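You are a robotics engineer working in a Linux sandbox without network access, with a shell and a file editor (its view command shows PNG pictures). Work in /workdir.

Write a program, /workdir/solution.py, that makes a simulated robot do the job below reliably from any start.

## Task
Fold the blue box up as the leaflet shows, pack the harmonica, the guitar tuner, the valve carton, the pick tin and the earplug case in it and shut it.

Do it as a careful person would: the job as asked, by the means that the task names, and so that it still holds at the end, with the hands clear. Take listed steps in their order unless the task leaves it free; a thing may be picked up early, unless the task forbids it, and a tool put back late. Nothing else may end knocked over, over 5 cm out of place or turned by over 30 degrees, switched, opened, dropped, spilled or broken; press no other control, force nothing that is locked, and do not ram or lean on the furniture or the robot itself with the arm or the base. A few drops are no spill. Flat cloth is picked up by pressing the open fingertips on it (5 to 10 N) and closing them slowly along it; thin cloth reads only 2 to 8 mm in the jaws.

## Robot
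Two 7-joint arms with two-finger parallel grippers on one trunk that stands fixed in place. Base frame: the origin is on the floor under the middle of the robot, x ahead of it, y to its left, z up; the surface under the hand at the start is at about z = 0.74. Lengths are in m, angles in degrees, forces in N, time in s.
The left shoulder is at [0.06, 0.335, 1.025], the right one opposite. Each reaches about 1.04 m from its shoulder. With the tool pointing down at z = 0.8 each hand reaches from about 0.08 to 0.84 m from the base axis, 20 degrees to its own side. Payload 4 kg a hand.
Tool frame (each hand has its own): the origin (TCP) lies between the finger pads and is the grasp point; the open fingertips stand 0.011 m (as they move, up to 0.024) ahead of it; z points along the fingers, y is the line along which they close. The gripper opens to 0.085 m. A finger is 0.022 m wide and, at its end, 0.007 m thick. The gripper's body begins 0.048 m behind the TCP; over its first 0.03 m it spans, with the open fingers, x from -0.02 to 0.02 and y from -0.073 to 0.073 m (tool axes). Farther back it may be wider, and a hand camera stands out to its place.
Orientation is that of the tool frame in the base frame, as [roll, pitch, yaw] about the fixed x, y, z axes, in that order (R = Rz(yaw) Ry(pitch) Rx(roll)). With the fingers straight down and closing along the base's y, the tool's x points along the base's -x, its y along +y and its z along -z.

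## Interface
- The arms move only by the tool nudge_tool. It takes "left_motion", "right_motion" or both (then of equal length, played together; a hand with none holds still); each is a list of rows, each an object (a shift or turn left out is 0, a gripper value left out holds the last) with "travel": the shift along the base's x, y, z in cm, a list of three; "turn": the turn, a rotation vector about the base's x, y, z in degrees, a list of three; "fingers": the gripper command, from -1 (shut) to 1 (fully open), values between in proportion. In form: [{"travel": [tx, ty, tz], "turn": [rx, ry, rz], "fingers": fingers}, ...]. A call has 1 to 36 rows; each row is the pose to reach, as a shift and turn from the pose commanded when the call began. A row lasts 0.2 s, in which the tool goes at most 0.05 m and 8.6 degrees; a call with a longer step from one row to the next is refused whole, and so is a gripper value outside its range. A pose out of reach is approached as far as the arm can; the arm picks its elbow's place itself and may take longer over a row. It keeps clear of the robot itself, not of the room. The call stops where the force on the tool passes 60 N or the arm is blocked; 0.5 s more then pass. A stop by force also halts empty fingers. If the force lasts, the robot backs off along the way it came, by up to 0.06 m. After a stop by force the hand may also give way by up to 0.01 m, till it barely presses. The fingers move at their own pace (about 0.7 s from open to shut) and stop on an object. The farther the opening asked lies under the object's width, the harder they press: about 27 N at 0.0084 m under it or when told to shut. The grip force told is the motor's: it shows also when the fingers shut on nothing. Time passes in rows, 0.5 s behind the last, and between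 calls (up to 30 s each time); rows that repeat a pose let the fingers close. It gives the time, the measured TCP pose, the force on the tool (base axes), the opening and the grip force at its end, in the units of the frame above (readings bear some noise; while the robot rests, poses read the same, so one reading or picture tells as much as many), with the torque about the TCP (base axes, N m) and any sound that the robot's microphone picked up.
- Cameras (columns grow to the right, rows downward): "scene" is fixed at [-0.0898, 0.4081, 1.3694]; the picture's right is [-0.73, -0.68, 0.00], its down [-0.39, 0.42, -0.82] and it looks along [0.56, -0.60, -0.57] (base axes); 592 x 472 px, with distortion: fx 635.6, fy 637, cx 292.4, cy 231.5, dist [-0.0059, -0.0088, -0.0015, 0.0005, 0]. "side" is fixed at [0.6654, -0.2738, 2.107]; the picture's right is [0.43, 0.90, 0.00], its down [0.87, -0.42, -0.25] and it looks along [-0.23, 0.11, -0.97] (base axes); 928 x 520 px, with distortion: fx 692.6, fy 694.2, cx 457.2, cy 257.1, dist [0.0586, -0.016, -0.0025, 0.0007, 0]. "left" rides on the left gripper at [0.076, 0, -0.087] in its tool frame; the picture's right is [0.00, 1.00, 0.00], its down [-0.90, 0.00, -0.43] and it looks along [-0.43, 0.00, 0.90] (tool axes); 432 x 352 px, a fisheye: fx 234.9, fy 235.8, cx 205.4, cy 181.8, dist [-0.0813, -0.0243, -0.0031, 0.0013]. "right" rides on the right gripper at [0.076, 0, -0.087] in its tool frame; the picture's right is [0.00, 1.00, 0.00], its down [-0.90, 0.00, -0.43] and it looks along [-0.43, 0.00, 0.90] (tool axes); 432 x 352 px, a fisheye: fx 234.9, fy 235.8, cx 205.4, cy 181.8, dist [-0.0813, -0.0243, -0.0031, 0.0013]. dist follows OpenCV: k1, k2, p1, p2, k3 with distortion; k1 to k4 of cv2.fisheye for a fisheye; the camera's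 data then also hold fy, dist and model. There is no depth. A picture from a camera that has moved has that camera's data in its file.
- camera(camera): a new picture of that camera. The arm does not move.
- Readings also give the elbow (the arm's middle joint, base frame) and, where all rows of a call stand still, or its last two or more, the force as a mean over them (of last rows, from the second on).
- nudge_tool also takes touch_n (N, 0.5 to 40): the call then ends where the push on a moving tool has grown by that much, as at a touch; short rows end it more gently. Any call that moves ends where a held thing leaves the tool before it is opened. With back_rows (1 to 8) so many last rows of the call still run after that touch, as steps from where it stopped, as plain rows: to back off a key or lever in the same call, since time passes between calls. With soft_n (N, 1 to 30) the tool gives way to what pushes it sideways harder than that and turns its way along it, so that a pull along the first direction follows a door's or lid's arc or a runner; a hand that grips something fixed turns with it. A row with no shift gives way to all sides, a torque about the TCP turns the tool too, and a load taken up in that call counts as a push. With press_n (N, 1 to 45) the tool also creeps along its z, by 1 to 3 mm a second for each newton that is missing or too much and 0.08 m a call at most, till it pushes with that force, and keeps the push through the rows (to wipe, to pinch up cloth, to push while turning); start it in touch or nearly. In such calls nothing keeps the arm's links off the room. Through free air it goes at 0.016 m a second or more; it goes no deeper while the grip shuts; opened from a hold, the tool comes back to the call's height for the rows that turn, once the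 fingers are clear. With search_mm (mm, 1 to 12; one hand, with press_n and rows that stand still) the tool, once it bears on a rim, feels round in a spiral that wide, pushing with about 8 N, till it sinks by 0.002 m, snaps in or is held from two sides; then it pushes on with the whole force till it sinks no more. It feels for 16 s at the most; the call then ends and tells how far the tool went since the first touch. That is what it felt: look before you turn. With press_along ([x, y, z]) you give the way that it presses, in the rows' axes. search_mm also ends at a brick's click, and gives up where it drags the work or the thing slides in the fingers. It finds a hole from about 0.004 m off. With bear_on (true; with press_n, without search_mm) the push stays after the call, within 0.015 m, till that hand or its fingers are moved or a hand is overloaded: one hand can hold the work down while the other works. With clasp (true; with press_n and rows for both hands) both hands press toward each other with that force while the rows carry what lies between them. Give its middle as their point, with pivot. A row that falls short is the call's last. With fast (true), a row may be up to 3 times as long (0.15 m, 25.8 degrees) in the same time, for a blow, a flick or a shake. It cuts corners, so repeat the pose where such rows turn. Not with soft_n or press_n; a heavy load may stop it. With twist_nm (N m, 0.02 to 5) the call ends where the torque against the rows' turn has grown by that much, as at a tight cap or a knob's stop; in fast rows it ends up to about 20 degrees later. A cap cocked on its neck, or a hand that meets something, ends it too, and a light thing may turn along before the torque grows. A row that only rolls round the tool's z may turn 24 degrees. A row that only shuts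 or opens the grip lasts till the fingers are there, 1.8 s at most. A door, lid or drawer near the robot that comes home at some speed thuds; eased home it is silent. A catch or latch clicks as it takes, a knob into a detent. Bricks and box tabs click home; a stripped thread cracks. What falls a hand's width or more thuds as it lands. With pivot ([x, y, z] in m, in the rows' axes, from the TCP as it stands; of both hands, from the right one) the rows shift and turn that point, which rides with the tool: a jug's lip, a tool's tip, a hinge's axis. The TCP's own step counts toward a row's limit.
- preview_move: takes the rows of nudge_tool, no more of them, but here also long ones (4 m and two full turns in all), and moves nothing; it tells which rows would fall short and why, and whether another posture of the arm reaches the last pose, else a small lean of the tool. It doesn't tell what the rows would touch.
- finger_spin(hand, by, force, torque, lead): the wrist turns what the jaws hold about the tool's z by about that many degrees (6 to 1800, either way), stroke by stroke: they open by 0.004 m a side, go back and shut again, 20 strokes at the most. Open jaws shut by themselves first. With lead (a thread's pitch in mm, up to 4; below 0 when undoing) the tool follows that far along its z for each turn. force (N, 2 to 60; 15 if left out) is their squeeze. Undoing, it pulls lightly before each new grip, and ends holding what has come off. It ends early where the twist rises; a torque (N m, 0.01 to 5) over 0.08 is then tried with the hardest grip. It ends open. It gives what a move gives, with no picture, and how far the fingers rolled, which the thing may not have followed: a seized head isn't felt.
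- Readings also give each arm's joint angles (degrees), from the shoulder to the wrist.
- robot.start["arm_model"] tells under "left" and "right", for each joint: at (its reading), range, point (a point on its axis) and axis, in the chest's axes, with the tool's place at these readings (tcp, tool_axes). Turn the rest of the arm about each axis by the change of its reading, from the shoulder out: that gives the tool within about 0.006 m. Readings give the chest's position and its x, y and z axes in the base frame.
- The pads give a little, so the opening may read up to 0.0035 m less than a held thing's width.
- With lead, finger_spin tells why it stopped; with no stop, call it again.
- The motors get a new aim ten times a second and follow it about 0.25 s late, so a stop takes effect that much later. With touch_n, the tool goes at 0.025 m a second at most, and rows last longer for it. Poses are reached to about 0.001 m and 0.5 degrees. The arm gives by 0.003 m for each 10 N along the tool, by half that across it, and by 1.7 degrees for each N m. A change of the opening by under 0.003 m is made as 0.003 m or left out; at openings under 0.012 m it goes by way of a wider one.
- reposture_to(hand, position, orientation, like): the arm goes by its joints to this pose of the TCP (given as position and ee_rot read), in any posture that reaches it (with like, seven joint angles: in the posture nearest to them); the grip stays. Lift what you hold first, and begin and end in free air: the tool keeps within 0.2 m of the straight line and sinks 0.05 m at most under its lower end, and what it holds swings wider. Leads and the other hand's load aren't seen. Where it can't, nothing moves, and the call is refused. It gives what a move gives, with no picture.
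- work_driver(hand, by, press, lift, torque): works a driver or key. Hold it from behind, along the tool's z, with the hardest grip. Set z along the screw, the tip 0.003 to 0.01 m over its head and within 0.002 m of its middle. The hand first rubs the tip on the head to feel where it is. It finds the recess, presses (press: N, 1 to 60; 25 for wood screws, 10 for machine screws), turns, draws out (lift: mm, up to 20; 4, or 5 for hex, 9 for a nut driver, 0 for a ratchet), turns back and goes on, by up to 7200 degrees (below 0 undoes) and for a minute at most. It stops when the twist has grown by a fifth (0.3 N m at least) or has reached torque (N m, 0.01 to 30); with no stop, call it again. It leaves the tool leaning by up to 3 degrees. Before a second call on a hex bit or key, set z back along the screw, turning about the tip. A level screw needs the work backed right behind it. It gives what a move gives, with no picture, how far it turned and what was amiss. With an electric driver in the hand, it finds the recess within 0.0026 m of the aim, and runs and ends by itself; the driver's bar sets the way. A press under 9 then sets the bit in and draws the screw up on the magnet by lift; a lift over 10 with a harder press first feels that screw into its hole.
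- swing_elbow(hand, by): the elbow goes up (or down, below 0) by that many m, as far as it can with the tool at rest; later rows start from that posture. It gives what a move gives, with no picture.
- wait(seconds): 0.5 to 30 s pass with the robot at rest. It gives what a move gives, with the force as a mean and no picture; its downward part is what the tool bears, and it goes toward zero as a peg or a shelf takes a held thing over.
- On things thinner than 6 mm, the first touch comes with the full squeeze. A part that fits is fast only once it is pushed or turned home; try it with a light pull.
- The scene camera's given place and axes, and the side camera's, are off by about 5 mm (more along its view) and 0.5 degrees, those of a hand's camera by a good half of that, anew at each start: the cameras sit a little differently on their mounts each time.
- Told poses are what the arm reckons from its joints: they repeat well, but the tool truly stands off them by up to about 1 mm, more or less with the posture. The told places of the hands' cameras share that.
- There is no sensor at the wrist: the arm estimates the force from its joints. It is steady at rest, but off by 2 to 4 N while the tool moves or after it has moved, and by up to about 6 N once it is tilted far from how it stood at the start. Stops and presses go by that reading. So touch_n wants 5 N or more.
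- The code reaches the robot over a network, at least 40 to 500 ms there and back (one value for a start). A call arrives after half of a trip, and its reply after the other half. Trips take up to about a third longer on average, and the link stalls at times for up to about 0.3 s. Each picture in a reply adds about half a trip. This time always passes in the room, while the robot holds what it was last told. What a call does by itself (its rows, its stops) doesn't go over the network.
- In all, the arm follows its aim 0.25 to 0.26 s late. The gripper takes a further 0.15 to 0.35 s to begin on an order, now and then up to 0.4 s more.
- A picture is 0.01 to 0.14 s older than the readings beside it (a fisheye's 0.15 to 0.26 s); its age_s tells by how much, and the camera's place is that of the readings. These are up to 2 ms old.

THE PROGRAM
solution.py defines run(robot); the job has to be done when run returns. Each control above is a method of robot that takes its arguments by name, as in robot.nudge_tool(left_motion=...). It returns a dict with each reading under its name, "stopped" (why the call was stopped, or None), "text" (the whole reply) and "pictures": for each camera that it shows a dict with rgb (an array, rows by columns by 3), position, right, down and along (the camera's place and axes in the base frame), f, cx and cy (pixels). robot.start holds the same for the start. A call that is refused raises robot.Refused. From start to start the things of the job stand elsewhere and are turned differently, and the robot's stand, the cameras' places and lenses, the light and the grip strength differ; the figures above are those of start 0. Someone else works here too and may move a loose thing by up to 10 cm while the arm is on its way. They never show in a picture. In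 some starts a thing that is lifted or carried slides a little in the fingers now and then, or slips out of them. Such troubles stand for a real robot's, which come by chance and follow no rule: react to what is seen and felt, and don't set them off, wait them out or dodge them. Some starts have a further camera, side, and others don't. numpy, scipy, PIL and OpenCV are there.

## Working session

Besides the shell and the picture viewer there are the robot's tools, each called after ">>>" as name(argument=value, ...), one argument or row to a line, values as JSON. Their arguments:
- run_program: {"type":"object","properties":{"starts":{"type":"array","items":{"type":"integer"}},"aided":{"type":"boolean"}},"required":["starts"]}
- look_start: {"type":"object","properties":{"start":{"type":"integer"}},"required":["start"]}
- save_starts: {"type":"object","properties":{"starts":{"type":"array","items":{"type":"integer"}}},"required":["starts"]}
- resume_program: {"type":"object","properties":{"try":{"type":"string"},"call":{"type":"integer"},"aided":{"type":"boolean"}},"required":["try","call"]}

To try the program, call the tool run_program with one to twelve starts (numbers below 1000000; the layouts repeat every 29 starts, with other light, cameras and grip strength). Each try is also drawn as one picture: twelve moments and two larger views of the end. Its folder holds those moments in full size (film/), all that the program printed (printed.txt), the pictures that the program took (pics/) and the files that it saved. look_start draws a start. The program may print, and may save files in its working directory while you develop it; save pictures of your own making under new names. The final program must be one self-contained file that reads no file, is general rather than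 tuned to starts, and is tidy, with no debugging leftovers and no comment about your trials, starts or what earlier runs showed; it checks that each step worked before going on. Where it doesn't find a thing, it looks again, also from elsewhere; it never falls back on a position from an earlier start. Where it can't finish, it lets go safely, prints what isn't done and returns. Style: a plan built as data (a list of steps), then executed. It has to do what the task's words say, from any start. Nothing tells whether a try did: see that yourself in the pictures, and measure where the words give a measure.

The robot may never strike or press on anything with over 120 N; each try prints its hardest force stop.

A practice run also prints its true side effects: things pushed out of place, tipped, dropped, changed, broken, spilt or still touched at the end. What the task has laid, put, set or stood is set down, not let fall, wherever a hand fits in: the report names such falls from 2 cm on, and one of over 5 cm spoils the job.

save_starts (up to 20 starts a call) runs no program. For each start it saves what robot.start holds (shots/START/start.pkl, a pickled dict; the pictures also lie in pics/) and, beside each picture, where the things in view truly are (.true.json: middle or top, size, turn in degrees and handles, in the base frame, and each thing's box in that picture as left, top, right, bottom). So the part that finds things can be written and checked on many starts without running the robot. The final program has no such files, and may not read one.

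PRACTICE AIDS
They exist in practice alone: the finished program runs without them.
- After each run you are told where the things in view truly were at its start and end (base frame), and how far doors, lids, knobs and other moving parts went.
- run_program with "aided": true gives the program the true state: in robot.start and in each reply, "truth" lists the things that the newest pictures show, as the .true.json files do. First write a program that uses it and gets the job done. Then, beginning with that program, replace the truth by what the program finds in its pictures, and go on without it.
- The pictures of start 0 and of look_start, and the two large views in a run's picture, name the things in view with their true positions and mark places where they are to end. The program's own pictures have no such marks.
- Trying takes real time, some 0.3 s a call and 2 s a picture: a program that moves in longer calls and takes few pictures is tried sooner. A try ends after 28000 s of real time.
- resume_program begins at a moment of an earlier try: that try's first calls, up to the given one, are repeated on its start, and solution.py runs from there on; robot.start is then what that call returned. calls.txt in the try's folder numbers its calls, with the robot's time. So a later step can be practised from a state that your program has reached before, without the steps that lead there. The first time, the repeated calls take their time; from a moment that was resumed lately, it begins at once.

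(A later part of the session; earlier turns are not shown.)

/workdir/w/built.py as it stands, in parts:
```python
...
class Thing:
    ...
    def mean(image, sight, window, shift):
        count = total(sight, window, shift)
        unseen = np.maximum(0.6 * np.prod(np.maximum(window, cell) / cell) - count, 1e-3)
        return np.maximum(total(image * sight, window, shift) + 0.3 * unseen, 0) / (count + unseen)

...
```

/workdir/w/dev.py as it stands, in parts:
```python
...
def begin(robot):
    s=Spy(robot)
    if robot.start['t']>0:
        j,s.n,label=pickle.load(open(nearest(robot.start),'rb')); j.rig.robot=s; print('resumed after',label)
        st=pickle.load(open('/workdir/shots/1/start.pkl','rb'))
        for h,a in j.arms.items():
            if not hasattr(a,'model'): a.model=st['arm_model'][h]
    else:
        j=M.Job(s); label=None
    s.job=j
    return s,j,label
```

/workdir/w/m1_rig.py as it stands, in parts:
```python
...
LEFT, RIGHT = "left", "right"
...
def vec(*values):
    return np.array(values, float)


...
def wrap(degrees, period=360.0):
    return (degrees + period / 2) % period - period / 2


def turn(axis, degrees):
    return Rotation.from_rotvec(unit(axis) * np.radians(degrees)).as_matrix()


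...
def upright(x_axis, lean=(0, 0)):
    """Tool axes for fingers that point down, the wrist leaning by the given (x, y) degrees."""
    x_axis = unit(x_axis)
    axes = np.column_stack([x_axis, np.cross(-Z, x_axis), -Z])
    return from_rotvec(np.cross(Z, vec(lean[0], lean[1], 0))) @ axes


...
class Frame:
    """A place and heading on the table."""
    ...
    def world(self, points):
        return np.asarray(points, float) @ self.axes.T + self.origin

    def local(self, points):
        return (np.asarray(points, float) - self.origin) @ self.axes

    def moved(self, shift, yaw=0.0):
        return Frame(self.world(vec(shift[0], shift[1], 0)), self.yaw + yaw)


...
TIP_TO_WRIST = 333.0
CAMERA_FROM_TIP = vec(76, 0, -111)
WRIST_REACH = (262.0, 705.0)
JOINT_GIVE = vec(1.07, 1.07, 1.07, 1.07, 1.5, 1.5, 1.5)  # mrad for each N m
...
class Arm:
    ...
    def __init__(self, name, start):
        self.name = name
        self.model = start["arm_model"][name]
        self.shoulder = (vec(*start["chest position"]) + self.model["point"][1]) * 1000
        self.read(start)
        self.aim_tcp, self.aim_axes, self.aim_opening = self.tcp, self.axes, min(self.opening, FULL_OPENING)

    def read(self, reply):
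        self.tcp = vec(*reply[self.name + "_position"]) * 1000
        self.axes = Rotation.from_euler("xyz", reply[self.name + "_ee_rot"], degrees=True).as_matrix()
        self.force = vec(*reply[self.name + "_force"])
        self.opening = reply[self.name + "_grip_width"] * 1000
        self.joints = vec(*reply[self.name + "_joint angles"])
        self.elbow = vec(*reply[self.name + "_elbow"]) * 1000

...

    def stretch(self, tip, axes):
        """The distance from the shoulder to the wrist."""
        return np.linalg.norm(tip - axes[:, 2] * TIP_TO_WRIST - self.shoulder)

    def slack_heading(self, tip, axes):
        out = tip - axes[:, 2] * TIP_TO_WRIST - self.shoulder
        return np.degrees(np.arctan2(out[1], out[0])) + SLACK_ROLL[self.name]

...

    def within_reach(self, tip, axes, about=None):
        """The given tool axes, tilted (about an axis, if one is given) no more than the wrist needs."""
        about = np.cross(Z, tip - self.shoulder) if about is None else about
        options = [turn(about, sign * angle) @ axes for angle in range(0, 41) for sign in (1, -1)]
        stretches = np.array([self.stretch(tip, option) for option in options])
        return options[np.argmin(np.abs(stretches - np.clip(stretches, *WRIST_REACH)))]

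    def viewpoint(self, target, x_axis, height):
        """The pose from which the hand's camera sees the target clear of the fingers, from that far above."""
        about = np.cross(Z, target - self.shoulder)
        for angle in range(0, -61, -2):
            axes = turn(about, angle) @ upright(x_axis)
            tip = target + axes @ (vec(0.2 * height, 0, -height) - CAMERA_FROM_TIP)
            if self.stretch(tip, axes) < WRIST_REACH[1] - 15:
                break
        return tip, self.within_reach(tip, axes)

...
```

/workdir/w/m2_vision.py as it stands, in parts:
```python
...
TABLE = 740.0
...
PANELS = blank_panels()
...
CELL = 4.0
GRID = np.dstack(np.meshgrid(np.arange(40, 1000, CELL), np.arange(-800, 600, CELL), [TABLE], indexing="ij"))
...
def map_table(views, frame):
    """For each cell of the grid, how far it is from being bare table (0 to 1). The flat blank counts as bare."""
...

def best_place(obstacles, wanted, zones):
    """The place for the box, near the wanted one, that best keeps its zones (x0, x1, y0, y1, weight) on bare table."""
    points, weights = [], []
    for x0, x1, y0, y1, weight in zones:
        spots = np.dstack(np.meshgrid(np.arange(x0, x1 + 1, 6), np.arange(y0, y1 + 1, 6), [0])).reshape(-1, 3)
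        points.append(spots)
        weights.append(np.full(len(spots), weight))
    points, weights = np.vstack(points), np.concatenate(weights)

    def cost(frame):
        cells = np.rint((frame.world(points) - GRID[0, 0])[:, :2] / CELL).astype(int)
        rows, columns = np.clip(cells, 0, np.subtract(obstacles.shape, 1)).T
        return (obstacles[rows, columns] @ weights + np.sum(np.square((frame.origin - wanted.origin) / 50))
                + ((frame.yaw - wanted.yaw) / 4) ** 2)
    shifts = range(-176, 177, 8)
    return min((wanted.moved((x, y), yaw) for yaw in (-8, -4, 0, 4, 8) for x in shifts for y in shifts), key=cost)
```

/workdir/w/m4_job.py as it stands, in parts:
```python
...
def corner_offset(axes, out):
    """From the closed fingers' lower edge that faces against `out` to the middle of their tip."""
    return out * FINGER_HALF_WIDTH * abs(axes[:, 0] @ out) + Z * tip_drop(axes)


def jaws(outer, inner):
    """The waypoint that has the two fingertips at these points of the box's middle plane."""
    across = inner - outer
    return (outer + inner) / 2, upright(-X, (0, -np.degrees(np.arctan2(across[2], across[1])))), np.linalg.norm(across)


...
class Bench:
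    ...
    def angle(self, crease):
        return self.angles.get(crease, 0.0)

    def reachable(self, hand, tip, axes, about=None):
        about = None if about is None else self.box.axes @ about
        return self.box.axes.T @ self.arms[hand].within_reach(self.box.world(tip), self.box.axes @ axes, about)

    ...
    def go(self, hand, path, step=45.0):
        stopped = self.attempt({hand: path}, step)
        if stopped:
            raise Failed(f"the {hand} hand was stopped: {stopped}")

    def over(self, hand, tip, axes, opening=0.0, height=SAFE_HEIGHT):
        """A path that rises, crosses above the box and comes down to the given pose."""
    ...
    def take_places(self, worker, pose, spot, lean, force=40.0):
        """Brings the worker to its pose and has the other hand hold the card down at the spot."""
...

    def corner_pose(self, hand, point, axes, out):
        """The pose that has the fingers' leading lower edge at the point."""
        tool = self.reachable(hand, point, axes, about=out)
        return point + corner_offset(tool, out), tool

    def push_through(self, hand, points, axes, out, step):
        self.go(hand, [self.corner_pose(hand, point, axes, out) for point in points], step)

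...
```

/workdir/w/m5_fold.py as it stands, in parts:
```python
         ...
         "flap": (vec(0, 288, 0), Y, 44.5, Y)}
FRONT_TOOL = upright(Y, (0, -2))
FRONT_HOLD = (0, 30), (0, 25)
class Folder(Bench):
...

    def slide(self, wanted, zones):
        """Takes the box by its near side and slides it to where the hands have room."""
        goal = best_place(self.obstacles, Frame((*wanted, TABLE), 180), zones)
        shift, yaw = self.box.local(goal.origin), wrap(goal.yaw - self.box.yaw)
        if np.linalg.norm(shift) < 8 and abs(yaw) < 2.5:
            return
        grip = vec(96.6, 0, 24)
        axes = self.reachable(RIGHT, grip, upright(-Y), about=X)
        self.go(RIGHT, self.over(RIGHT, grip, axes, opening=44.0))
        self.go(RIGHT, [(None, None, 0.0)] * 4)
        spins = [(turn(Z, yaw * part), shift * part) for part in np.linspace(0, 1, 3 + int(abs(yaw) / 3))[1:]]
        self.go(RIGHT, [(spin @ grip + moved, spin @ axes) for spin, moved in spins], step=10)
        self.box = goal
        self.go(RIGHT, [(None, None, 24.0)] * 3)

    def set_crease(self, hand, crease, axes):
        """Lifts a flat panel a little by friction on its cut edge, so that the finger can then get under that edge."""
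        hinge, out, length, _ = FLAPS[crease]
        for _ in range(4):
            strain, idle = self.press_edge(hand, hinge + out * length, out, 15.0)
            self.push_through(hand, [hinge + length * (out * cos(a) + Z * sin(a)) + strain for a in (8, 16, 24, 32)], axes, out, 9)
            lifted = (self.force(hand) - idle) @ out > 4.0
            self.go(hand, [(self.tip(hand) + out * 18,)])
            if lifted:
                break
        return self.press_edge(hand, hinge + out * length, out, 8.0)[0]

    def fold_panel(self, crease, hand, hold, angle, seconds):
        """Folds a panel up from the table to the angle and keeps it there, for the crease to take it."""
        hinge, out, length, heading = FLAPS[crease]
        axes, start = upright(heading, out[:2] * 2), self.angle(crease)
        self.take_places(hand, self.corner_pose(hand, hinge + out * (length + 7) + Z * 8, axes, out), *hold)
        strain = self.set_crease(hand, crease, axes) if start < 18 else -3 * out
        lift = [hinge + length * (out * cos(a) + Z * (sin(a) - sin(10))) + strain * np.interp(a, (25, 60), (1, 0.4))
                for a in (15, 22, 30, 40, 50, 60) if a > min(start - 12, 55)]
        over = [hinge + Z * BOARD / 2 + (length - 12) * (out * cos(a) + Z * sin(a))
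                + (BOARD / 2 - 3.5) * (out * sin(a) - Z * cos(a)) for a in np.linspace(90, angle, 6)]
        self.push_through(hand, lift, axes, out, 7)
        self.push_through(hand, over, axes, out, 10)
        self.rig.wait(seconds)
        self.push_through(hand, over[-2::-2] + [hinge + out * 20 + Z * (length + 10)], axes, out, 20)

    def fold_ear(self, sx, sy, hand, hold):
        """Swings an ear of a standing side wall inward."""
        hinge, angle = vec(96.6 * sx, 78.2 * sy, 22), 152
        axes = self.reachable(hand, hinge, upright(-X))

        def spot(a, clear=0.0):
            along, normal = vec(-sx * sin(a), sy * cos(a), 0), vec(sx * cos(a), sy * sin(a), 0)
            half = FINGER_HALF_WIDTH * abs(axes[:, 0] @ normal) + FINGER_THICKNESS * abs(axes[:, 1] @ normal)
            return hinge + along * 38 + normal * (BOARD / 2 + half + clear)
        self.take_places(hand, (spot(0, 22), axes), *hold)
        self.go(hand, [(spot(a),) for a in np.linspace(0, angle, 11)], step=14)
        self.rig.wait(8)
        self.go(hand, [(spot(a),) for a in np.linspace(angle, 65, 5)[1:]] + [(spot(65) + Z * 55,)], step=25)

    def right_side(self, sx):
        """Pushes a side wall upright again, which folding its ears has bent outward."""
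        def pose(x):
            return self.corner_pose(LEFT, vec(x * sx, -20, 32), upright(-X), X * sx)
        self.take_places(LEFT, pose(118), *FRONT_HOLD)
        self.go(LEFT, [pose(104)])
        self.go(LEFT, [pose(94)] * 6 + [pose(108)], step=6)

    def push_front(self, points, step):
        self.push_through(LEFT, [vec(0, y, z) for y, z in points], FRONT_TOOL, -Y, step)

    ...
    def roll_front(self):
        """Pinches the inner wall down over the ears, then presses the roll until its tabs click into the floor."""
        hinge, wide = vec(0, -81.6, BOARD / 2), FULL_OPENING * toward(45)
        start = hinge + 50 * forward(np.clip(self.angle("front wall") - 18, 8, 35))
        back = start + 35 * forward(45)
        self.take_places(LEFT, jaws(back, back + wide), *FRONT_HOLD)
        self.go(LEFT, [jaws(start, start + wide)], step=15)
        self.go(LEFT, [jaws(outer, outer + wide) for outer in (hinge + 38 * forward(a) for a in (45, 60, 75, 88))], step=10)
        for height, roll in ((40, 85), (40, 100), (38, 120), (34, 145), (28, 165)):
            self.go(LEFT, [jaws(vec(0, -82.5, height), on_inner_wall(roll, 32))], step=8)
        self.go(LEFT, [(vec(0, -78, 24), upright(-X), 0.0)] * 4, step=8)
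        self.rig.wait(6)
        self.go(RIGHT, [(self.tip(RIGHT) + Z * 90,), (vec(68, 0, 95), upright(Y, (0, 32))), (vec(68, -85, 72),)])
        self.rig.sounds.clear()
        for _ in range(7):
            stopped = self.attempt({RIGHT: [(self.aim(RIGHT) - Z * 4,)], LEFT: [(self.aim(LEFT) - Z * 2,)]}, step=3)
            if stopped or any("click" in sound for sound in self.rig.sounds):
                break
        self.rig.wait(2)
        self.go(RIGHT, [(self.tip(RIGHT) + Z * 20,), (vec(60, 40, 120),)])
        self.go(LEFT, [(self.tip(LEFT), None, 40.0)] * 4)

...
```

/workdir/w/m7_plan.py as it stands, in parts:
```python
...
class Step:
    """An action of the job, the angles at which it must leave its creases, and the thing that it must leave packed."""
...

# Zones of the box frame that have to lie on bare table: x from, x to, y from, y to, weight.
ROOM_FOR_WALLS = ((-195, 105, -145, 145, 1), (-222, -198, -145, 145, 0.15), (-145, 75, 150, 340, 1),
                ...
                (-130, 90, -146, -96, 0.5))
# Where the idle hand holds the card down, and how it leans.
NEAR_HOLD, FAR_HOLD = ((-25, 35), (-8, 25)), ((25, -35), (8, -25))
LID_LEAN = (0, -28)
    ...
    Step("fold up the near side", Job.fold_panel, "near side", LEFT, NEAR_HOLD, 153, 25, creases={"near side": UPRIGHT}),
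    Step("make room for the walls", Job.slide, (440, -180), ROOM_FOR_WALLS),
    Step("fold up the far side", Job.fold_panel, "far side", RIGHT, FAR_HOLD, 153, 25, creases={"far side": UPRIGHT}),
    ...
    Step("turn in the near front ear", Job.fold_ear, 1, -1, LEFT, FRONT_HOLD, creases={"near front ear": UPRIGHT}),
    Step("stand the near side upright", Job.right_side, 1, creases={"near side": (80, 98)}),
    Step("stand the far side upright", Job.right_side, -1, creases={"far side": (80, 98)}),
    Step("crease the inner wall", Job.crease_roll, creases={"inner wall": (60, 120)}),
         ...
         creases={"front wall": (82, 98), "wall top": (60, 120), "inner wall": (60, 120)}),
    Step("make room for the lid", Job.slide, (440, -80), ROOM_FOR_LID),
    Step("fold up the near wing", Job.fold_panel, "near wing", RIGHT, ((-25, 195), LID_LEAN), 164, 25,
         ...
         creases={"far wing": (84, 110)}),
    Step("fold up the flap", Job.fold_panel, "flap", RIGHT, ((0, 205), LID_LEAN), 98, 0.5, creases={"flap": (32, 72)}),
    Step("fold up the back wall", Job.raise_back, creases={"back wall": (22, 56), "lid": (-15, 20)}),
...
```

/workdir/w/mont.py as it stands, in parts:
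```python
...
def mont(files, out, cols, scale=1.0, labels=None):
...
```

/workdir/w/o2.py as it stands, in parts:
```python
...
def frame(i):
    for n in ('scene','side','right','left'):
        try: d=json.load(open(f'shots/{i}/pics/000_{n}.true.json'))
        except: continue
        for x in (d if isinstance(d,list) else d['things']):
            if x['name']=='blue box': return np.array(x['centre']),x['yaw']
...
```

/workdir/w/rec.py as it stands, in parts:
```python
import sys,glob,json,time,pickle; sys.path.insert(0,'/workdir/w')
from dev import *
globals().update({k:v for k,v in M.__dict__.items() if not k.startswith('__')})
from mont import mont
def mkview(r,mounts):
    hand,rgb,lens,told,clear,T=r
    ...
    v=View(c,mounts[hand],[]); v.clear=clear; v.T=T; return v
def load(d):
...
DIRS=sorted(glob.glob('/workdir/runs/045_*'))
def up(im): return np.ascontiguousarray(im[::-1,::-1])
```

>>> run_program(
  starts=[1,45],
  aided=true,
)

```text
start 1: the program ran to its end; ended at 295 s after 119 calls; force stops 0; side effects: none; picture: runs/046_start1/film.png
truly, at the start (base frame, m): blue box middle [0.434, -0.176, 0.741], turned -176.0 degrees; harmonica middle [0.406, 0.305, 0.749], turned 7.0 degrees; blue box inside top [0.434, -0.178, 0.743], turned -176.0 degrees; guitar tuner middle [0.484, 0.14, 0.748], turned -130.0 degrees; valve carton middle [0.27, 0.057, 0.752], turned -149.0 degrees; pick tin middle [0.391, 0.123, 0.749], turned -12.0 degrees; earplug case middle [0.267, 0.257, 0.749], turned -154.0 degrees; orange t-shirt middle [0.615, 0.445, 0.778], its own corners (two of the hem, then the upper outer ends) [[0.603, 0.426, 0.745], [0.612, 0.477, 0.746], [0.585, 0.533, 0.745], [0.676, 0.395, 0.745]], the middle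 of its top edge [0.608, 0.47, 0.813], 18% lying open; card tray middle [0.615, 0.455, 0.762], turned -90.0 degrees; blue box front wall middle [0.426, -0.068, 0.741], turned to -0.0 degrees (shut 90.0, open 0.0); blue box wall top middle [0.424, -0.038, 0.741], turned to -0.0 degrees (shut 90.0, open 0.0); folded orange t-shirt middle [0.363, 0.49, 0.771], turned -89.0 degrees; blue box inner wall middle [0.422, -0.009, 0.741], turned to -0.0 degrees (shut 90.0, open 0.0); blue box left front ear middle [0.549, -0.06, 0.741], turned to -0.0 degrees (shut 90.0, open 0.0); blue box left side middle [0.557, -0.167, 0.741], turned to 0.0 degrees (shut 90.0, open 0.0); folded orange t-shirt middle [0.373, 0.495, 0.75], turned -91.0 degrees
truly, at the end (base frame, m): blue box middle [0.392, -0.158, 0.741], turned 180.0 degrees; harmonica middle [0.406, 0.305, 0.749], turned 7.0 degrees; blue box inside top [0.392, -0.16, 0.743], turned 180.0 degrees; guitar tuner middle [0.484, 0.14, 0.748], turned -130.0 degrees; valve carton middle [0.27, 0.057, 0.752], turned -149.0 degrees; pick tin middle [0.391, 0.123, 0.749], turned -12.0 degrees; earplug case middle [0.267, 0.257, 0.749], turned -154.0 degrees; blue box inner wall middle [0.392, 0.009, 0.742], turned to -0.0 degrees (shut 90.0, open 0.0); blue box left back ear middle [0.463, -0.237, 0.772], turned to 88.9 degrees (shut 90.0, open 0.0); blue box wall top middle [0.392, -0.02, 0.742], turned to -0.0 degrees (shut 90.0, open 0.0); blue box right back ear middle [0.288, -0.265, 0.768], turned to -10.7 degrees (shut 90.0, open 0.0); blue box right side middle [0.293, -0.158, 0.768], turned to 86.3 degrees (shut 90.0, open 0.0); blue box right front ear middle [0.288, -0.051, 0.768], turned to -10.7 degrees (shut 90.0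, open 0.0); blue box back wall middle [0.391, -0.266, 0.742], turned to 0.0 degrees (shut 90.0, open 0.0); blue box front wall middle [0.392, -0.05, 0.742], turned to 0.3 degrees (shut 90.0, open 0.0); blue box left side middle [0.492, -0.158, 0.768], turned to 82.0 degrees (shut 90.0, open 0.0)
truly, parts that move: blue box front wall turns from 90 (shut) to 0 (open) degrees: -0 at the start, -0 to 0.4 on the way, 0.3 at the end; blue box wall top turns from 90 (shut) to 0 (open) degrees: -0 at the start, -0 to -0 on the way, -0 at the end; blue box inner wall turns from 90 (shut) to 0 (open) degrees: -0 at the start, -0 to -0 on the way, -0 at the end; blue box left front ear turns from 90 (shut) to 0 (open) degrees: -0 at the start, -27.9 to -0 on the way, -13 at the end; blue box left side turns from 90 (shut) to 0 (open) degrees: 0 at the start, 0 to 146.7 on the way, 82 at the end; blue box right front ear turns from 90 (shut) to 0 (open) degrees: -0 at the start, -24.4 to -0 on the way, -10.7 at the end; blue box right side turns from 90 (shut) to 0 (open) degrees: 0 at the start, 0 to 145 on the way, 86.3 at the end; blue box back wall turns from 90 (shut) to 0 (open) degrees: -0 at the start, -0.1 to 0.1 on the way, 0 at the end
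NOT DONE 5 turn in the near back ear ['the near back ear stands at -1 degrees']

start 45: the program ran to its end; ended at 304 s after 118 calls; force stops 0; side effects: none; picture: runs/046_start45/film.png
truly, at the start (base frame, m): blue box middle [0.452, -0.141, 0.741], turned 175.0 degrees; harmonica middle [0.365, 0.084, 0.749], turned -163.0 degrees; blue box inside top [0.452, -0.143, 0.743], turned 175.0 degrees; guitar tuner middle [0.367, 0.184, 0.748], turned 153.0 degrees; valve carton middle [0.613, 0.078, 0.752], turned -66.0 degrees; pick tin middle [0.542, 0.18, 0.749], turned 6.0 degrees; earplug case middle [0.411, 0.296, 0.749], turned -144.0 degrees; blue box left side middle [0.575, -0.153, 0.741], turned to 0.0 degrees (shut 90.0, open 0.0); box leaflet middle [0.718, -0.233, 0.873], turned -90.0 degrees; blue box left back ear middle [0.564, -0.26, 0.741], turned to 0.0 degrees (shut 90.0, open 0.0); blue box left front ear middle [0.585, -0.046, 0.741], turned to -0.0 degrees (shut 90.0, open 0.0); blue box back wall middle [0.442, -0.249, 0.741], turned to -0.0 degrees (shut 90.0, open 0.0); blue box front wall middle [0.463, -0.034, 0.741], turned to -0.0 degrees (shut 90.0, open 0.0); blue box wall top middle [0.466, -0.004, 0.741], turned to -0.0 degrees (shut 90.0, open 0.0); blue box inner wall middle [0.468, 0.025, 0.741], turned to -0.0 degrees (shut 90.0, open 0.0); blue box right side middle [0.33, -0.13, 0.741], turned to 0.0 degrees (shut 90.0, open 0.0)
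truly, at the end (base frame, m): blue box middle [0.385, -0.172, 0.741], turned 179.0 degrees; harmonica middle [0.365, 0.084, 0.749], turned -163.0 degrees; blue box inside top [0.385, -0.174, 0.743], turned 179.0 degrees; guitar tuner middle [0.367, 0.184, 0.748], turned 153.0 degrees; valve carton middle [0.613, 0.078, 0.752], turned -66.0 degrees; pick tin middle [0.542, 0.18, 0.749], turned 6.0 degrees; earplug case middle [0.411, 0.296, 0.749], turned -144.0 degrees; blue box inner wall middle [0.387, -0.005, 0.742], turned to -0.0 degrees (shut 90.0, open 0.0); blue box left back ear middle [0.456, -0.251, 0.773], turned to 90.5 degrees (shut 90.0, open 0.0); blue box wall top middle [0.386, -0.034, 0.742], turned to -0.0 degrees (shut 90.0, open 0.0); blue box right back ear middle [0.275, -0.276, 0.768], turned to -22.0 degrees (shut 90.0, open 0.0); blue box right side middle [0.288, -0.171, 0.768], turned to 89.3 degrees (shut 90.0, open 0.0); blue box back wall middle [0.383, -0.281, 0.742], turned to 0.0 degrees (shut 90.0, open 0.0); blue box right front ear middle [0.278, -0.066, 0.768], turned to -22.0 degrees (shut 90.0, open 0.0); blue box front wall middle [0.386, -0.064, 0.742], turned to 0.4 degrees (shut 90.0, open 0.0); blue box left side middle [0.486, -0.174, 0.768], turned to 79.4 degrees (shut 90.0, open 0.0)
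truly, parts that move: blue box left side turns from 90 (shut) to 0 (open) degrees: 0 at the start, 0 to 145.5 on the way, 79.4 at the end; blue box left back ear turns from 90 (shut) to 0 (open) degrees: 0 at the start, -25.9 to 153.9 on the way, 90.5 at the end; blue box left front ear turns from 90 (shut) to 0 (open) degrees: -0 at the start, -25.9 to 0.2 on the way, -11.9 at the end; blue box back wall turns from 90 (shut) to 0 (open) degrees: -0 at the start, -0.2 to 0.1 on the way, 0 at the end; blue box front wall turns from 90 (shut) to 0 (open) degrees: -0 at the start, -0 to 0.6 on the way, 0.4 at the end; blue box wall top turns from 90 (shut) to 0 (open) degrees: -0 at the start, -0 to -0 on the way, -0 at the end; blue box inner wall turns from 90 (shut) to 0 (open) degrees: -0 at the start, -0 to -0 on the way, -0 at the end; blue box right side turns from 90 (shut) to 0 (open) degrees: 0 at the start, 0 to 150.2 on the way, 89.3 at the end
NOT DONE 5 turn in the near back ear ['the near back ear stands at 40 degrees']
```

```bash
cd /workdir; grep -E '^(##|--|!!|==)' runs/046_start1/log.txt | grep -v '^==' | cut -c1-200; grep -A8 -- '-- 5' runs/046_start1/log.txt | cut -c1-260; grep -E '^(##|!!)' runs/046_start45/log.txt | cut -c1-200
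```

```text
-- 0 find the blank
## box(434,-175,184) err(0.0,-1.4,-0.1) out 0.06 0.06
-- 1 fold up the near side
## box(432,-175,184) err(0.4,-1.2,0.1) out 0.07 0.08 ns84/86
-- 2 make room for the walls
## box(400,-164,180) err(0.2,-1.0,-0.2) out 0.07 0.08 ns86/86
-- 3 fold up the far side
## box(396,-161,180) err(-0.4,-0.9,-0.3) out 0.10 0.10 ns85/86 fs89/88
-- 4 turn in the far back ear
## box(392,-157,180) err(-0.3,-1.1,-0.0) out 0.11 0.11 ns85/86 fs83/82 fbe94/89
-- 5 turn in the near back ear
!! Failed: the right hand was stopped: out of reach
## box(391,-157,180) err(0.2,-0.9,-0.1) out 0.11 0.11 ns86/86 fs82/82 fbe93/89 nbe-1/-11
!! Failed: the right hand was stopped: out of reach
## box(391,-157,180) err(0.4,-0.8,-0.1) out 0.11 0.10 ns86/86 fs82/82 fbe91/89 nbe-1/-11
!! Failed: the right hand was stopped: out of reach
## box(391,-157,180) err(0.4,-1.0,-0.1) out 0.11 0.09 ns85/86 fs81/82 fbe89/89 nbe-1/-11
-- 5 turn in the near back ear
99  R[131.4 116.3  62.4] F[ 1 -2  1] box[-0.1  0.7]0 lbe=89 rbe=-11 rfe=-11 rs=86 right hand out of reach, approached as far as the arm can: row 7 (row 7: joint 4 at its end (1 is at the shoul
!! Failed: the right hand was stopped: out of reach
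100  L[  10.5 -209.   199.7] F[1 0 1] box[-0.1  0.7]0 lbe=89 rbe=-11 rfe=-11 rs=86
101  R[ 10.4  70.2 219.5] F[3 0 0] box[-0.1  0.7]0 lbe=89 ls=82 rbe=-11 rfe=-11 rs=86
102  box[-0.1  0.7]0 lbe=89 ls=82 rbe=-11 rfe=-11 rs=86
104  box[-0.1  0.7]0 lbe=89 ls=82 rbe=-11 rfe=-11 rs=86
## box(391,-157,180) err(0.2,-0.9,-0.1) out 0.11 0.11 ns86/86 fs82/82 fbe93/89 nbe-1/-11
turn in the near back ear: the near back ear stands at -1 degrees
## box(453,-140,175) err(-0.6,-1.3,-0.1) out 0.07 0.05
## box(451,-141,174) err(-0.9,-1.2,-0.0) out 0.09 0.08 ns90/90
## box(393,-180,180) err(-0.5,-1.2,-0.1) out 0.09 0.08 ns90/89
## box(390,-176,180) err(-0.9,-1.1,-0.2) out 0.12 0.11 ns89/89 fs87/87
## box(386,-172,179) err(-1.1,-0.9,0.2) out 0.12 0.11 ns89/89 fs80/79 fbe94/90
!! Failed: the right hand was stopped: out of reach
## box(385,-171,179) err(-0.7,-1.0,0.2) out 0.12 0.09 ns90/89 fs79/79 fbe91/90 nbe40/-22
!! Failed: the right hand was stopped: out of reach
## box(385,-171,179) err(-0.7,-1.0,0.2) out 0.12 0.09 ns89/89 fs79/79 fbe90/90 nbe40/-22
!! Failed: the right hand was stopped: out of reach
## box(385,-171,179) err(-0.4,-1.2,0.2) out 0.12 0.09 ns90/89 fs79/79 fbe90/90 nbe40/-22
```

```bash
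cd /workdir/w; python3 - <<'E'
import pickle
st=pickle.load(open('/workdir/shots/1/start.pkl','rb')); print(st['arm_model']['right']['range'])
p='m1_rig.py'; s=open(p).read()
a=s.index('    def stretch('); b=s.index('    def slack_heading')
s=s[:a]+'''    def stretch(self, tips, axes):
        """The distance from the shoulder to the wrist."""
        return np.linalg.norm(tips - axes[:, 2] * TIP_TO_WRIST - self.shoulder, axis=-1)

    def overreach(self, tips, axes):
        """By how much the wrist would be too far from the shoulder, or too near, at the worst of the points."""
        stretches = self.stretch(tips, axes)
        return np.max(np.abs(stretches - np.clip(stretches, *WRIST_REACH)))

'''+s[b:]
a=s.index('    def within_reach('); b=s.index('    def viewpoint')
s=s[:a]+'''    def within_reach(self, tips, axes, about=None):
        """The given tool axes, tilted (about an axis, if one is given) no more than the wrist needs at these points."""
        about = np.cross(Z, np.atleast_2d(tips).mean(axis=0) - self.shoulder) if about is None else about
        return min((turn(about, sign * angle) @ axes for angle in range(0, 41) for sign in (1, -1)),
                   key=lambda option: self.overreach(tips, option))

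'''+s[b:]
s=s.replace("WRIST_REACH = (262.0, 705.0)","WRIST_REACH = (256.0, 708.0)")
open(p,'w').write(s)

p='m2_vision.py'; s=open(p).read()
a=s.index('def best_place')
s=s[:a]+'''def best_place(obstacles, zones, strain):
    """The place for the box that best keeps its zones (x0, x1, y0, y1, weight) on bare table and the strain low."""
    spots = [np.dstack(np.meshgrid(np.arange(x0, x1 + 1, 6), np.arange(y0, y1 + 1, 6), [0])).reshape(-1, 3)
             for x0, x1, y0, y1, _ in zones]
    points, weights = np.vstack(spots), np.repeat([zone[4] for zone in zones], list(map(len, spots)))

    def cost(frame):
        cells = np.rint((frame.world(points) - GRID[0, 0])[:, :2] / CELL).astype(int)
        rows, columns = np.clip(cells, 0, np.subtract(obstacles.shape, 1)).T
        return obstacles[rows, columns] @ weights + strain(frame)
    best = min((Frame((x, y, TABLE), yaw) for x in range(320, 620, 15) for y in range(-360, 0, 15)
                for yaw in range(168, 205, 6)), key=cost)
    return min((best.moved((x, y), yaw) for x in range(-12, 13, 4) for y in range(-12, 13, 4) for yaw in (-3, 0, 3)), key=cost)
'''
open(p,'w').write(s)

p='m4_job.py'; s=open(p).read()
a=s.index('    def corner_pose'); b=s.index('    def push_through')
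s=s[:a]+s[b:]
s=s.replace("self.go(hand, [self.corner_pose(hand, point, axes, out) for point in points], step)","self.go(hand, [corner_pose(point, axes, out) for point in points], step)")
s=s.replace('''def jaws(outer''','''def corner_pose(point, axes, out):
    """The pose that has that edge of the fingers at the point."""
    return point + corner_offset(axes, out), axes


def jaws(outer''')
s=s.replace('''    def reachable(self, hand, tip, axes, about=None):
        about = None if about is None else self.box.axes @ about
        return self.box.axes.T @ self.arms[hand].within_reach(self.box.world(tip), self.box.axes @ axes, about)''','''    def reachable(self, hand, tips, axes, about=None):
        about = None if about is None else self.box.axes @ about
        return self.box.axes.T @ self.arms[hand].within_reach(self.box.world(tips), self.box.axes @ axes, about)''')
open(p,'w').write(s)

p='m5_fold.py'; s=open(p).read()
s=s.replace("self.corner_pose(hand, ","corner_pose(").replace("self.corner_pose(LEFT, ","corner_pose(")
a=s.index('    def slide('); b=s.index('    def set_crease')
s=s[:a]+'''    def roomy_place(self, zones, reaches):
        """Where the zones lie on bare table and the hands reach their poses (hand, tip, lean) with ease."""
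        poses = [(self.arms[hand], vec(*tip), upright(X, lean)) for hand, tip, lean in reaches]

        def strain(frame):
            short = [arm.overreach(frame.world(tip), frame.axes @ axes) for arm, tip, axes in poses]
            return np.sum(np.square(vec(*(frame.origin[:2] - EASY_PLACE) / 70, (frame.yaw - 182) / 6, *vec(*short) / 12)))
        return best_place(self.obstacles, zones, strain)

    def slide(self, zones, reaches):
        """Takes the box by its near side and slides it to where the hands have room."""
        goal = self.roomy_place(zones, reaches)
        shift, yaw = self.box.local(goal.origin), wrap(goal.yaw - self.box.yaw)
        if np.linalg.norm(shift) < 8 and abs(yaw) < 2.5:
            return
        grip = vec(96.6, 0, 24)
        parts = np.linspace(0, 1, 3 + int(abs(yaw) / 3))
        tips = [turn(Z, yaw * part) @ grip + shift * part for part in parts]
        axes = self.reachable(RIGHT, tips, upright(-Y), about=X)
        self.go(RIGHT, self.over(RIGHT, grip, axes, opening=44.0))
        self.go(RIGHT, [(None, None, 0.0)] * 4)
        self.go(RIGHT, [(tip, turn(Z, yaw * part) @ axes) for tip, part in zip(tips, parts)], step=10)
        self.box = goal
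        self.go(RIGHT, [(None, None, 24.0)] * 3)

'''+s[b:]
s=s.replace('''        axes, start = upright(heading, out[:2] * 2), self.angle(crease)
''','''        stroke = [hinge + out * (length + 22), hinge + Z * length, hinge - out * 30]
        axes, start = self.reachable(hand, stroke, upright(heading, out[:2] * 2), about=out), self.angle(crease)
''')
s=s.replace("axes = self.reachable(hand, hinge, upright(-X))","axes = self.reachable(hand, [hinge + vec(35 * sx, 38 * sy, 0), hinge - vec(30 * sx, 30 * sy, 0)], upright(-X))")
a=s.index('    def right_side('); b=s.index('    def push_front')
s=s[:a]+'''    def right_side(self, sx, hand, hold):
        """Pushes a side wall upright again, which folding its ears has bent outward."""
        points = [vec(x * sx, 0, 32) for x in (122, 104, 94, 108)]
        axes = self.reachable(hand, [points[0] + X * sx * 11, points[2]], upright(X), about=X)
        clear, near, pressed, eased = (corner_pose(point, axes, X * sx) for point in points)
        self.take_places(hand, clear, *hold)
        self.go(hand, [near])
        self.go(hand, [pressed] * 6 + [eased], step=6)

'''+s[b:]
s=s.replace("(vec(68, 0, 95), upright(Y, (0, 32))), (vec(68, -85, 72),)","(vec(-68, 0, 95), upright(Y, (0, 32))), (vec(-68, -85, 72),)").replace("(vec(60, 40, 120),)","(vec(-40, 40, 120),)")
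s=s.replace('''FRONT_TOOL =''','''EASY_PLACE = vec(470, -150)
FRONT_TOOL =''')
open(p,'w').write(s)

p='m7_plan.py'; s=open(p).read()
a=s.index('# Zones of'); b=s.index('# Where the idle')
s=s[:a]+'''# What a stage needs: zones of the box frame on bare table (x from, x to, y from, y to, weight), and poses in reach.
ROOM_FOR_WALLS = ([(-195, 105, -145, 145, 1), (-216, -198, -145, 145, 0.1), (-145, 75, 150, 340, 1),
                   (-100, 85, -200, -150, 1), (-36, 36, -236, -206, 1)],
                  [(LEFT, (0, -78, 24), (0, 0)), (LEFT, (-120, -110, 22), (8, -8)), (RIGHT, (131, 116, 22), (-6, -3)),
                   (RIGHT, (-170, 0, 0), (0, 0))])
BEHIND_LID = [(-60, 60, 305, 420, 0.5), (-30, 30, 425, 470, 0.3)]
ROOM_FOR_FAR_WING = ([(-115, 108, -100, 145, 1), (-212, 90, 150, 300, 1), (-80, 60, 305, 345, 1)],
                     [(LEFT, (25, 195, 0), (0, -32)), (RIGHT, (-155, 226, 0), (0, 0))])
ROOM_FOR_LID = ([(-140, 112, -90, 300, 1), (-130, 90, -146, -96, 0.5), *BEHIND_LID],
                [(LEFT, (0, 205, 0), (0, -32)), (LEFT, (-20, 49, 8), (0, -4)), (RIGHT, (155, 226, 0), (2, 8))])
'''+s[b:]
s=s.replace("Job.slide, (440, -180), ROOM_FOR_WALLS)","Job.slide, *ROOM_FOR_WALLS)")
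s=s.replace("Job.right_side, 1,","Job.right_side, 1, LEFT, FRONT_HOLD,").replace("Job.right_side, -1,","Job.right_side, -1, RIGHT, FAR_HOLD,")
a=s.index('    Step("make room for the lid"'); b=s.index('    Step("fold up the flap"')
s=s[:a]+'''    Step("make room for the far wing", Job.slide, *ROOM_FOR_FAR_WING),
    Step("fold up the far wing", Job.fold_panel, "far wing", RIGHT, ((25, 195), LID_LEAN), 164, 25,
         creases={"far wing": (84, 110)}),
    Step("make room for the lid", Job.slide, *ROOM_FOR_LID),
    Step("fold up the near wing", Job.fold_panel, "near wing", RIGHT, ((-25, 195), LID_LEAN), 164, 25,
         creases={"near wing": (84, 110)}),
'''+s[b:]
open(p,'w').write(s)
E
cat > t4.py <<'E'
from rec import *
st=pickle.load(open('/workdir/shots/1/start.pkl','rb'))
class R: start=st
j=Job(R); ims=[]; cases=[]
for d in DIRS:
    V,box,T=load(d); cases.append((d[-2:],box,map_table(V['first']+V['calib'],box)))
for f in sorted(glob.glob('/workdir/w/states/*.pkl'),key=os.path.getmtime)[::-1]:
    try: jj,n,label=pickle.load(open(f,'rb'))
    except: continue
    if label==0 and len(cases)<10: cases.append(('r',jj.box,jj.obstacles))
for name,box,ob in cases:
    j.obstacles=ob; t=time.time(); txt=''
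    im=cv2.cvtColor((255-ob*200).astype('u1'),cv2.COLOR_GRAY2BGR)
    for room,col,names in ((ROOM_FOR_WALLS,(0,0,255),[n for n in PANELS if 'near' not in n]),(ROOM_FOR_FAR_WING,(0,160,0),('floor','lid','flap','far wing')),(ROOM_FOR_LID,(255,0,0),('floor','lid','flap','near wing'))):
        f=j.roomy_place(*room)
        txt+=f" | {f.origin[0]:.0f},{f.origin[1]:.0f},{f.yaw:.0f} "+str([int(j.arms[h].stretch(f.world(vec(*p)),f.axes@upright(X,l))) for h,p,l in room[1]])
        for n in names:
            P=f.world(np.c_[PANELS[n].corners,np.zeros(len(PANELS[n].corners))]); cv2.polylines(im,[np.rint((P-GRID[0,0])[:,1::-1]/CELL).astype('i4')],True,col)
    print(name,txt,round(time.time()-t,1)); ims.append(up(im)[30:,60:])
mont(ims,'/workdir/w/a.png',5,1.05)
E
python3 t4.py
```

```text
[[-175.0, 175.0], [-126.0, 126.0], [-175.0, 175.0], [2.0, 145.0], [-175.0, 175.0], [-117.0, 117.0], [-175.0, 175.0]]
32  | 508,-191,180 [637, 641, 360, 635] | 470,-150,183 [635, 578] | 470,-150,183 [657, 669, 277] 2.4
38  | 391,-150,183 [526, 516, 261, 538] | 440,-191,180 [649, 542] | 403,-179,186 [643, 652, 248] 2.3
43  | 367,-222,189 [567, 531, 237, 497] | 399,-177,180 [616, 500] | 425,-165,186 [643, 653, 259] 2.4
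45  | 399,-172,180 [551, 544, 259, 535] | 399,-150,180 [593, 497] | 458,-150,183 [650, 661, 266] 2.4
47  | 488,-184,183 [615, 612, 346, 619] | 470,-150,183 [635, 578] | 470,-150,183 [657, 669, 277] 2.4
48  | 512,-218,183 [656, 652, 366, 635] | 511,-150,183 [660, 619] | 515,-158,183 [692, 705, 322] 2.3
49  | 369,-116,180 [489, 486, 253, 528] | 347,-142,177 [558, 433] | 355,-145,195 [590, 596, 238] 2.5
53  | 549,-259,177 [716, 723, 392, 662] | 462,-241,183 [705, 583] | 462,-241,183 [726, 736, 314] 2.2
r  | 418,-138,180 [537, 538, 287, 564] | 399,-150,180 [593, 497] | 463,-161,180 [661, 673, 259] 2.5
r  | 399,-172,180 [551, 544, 259, 535] | 399,-150,180 [593, 497] | 458,-150,183 [650, 661, 266] 2.3
```

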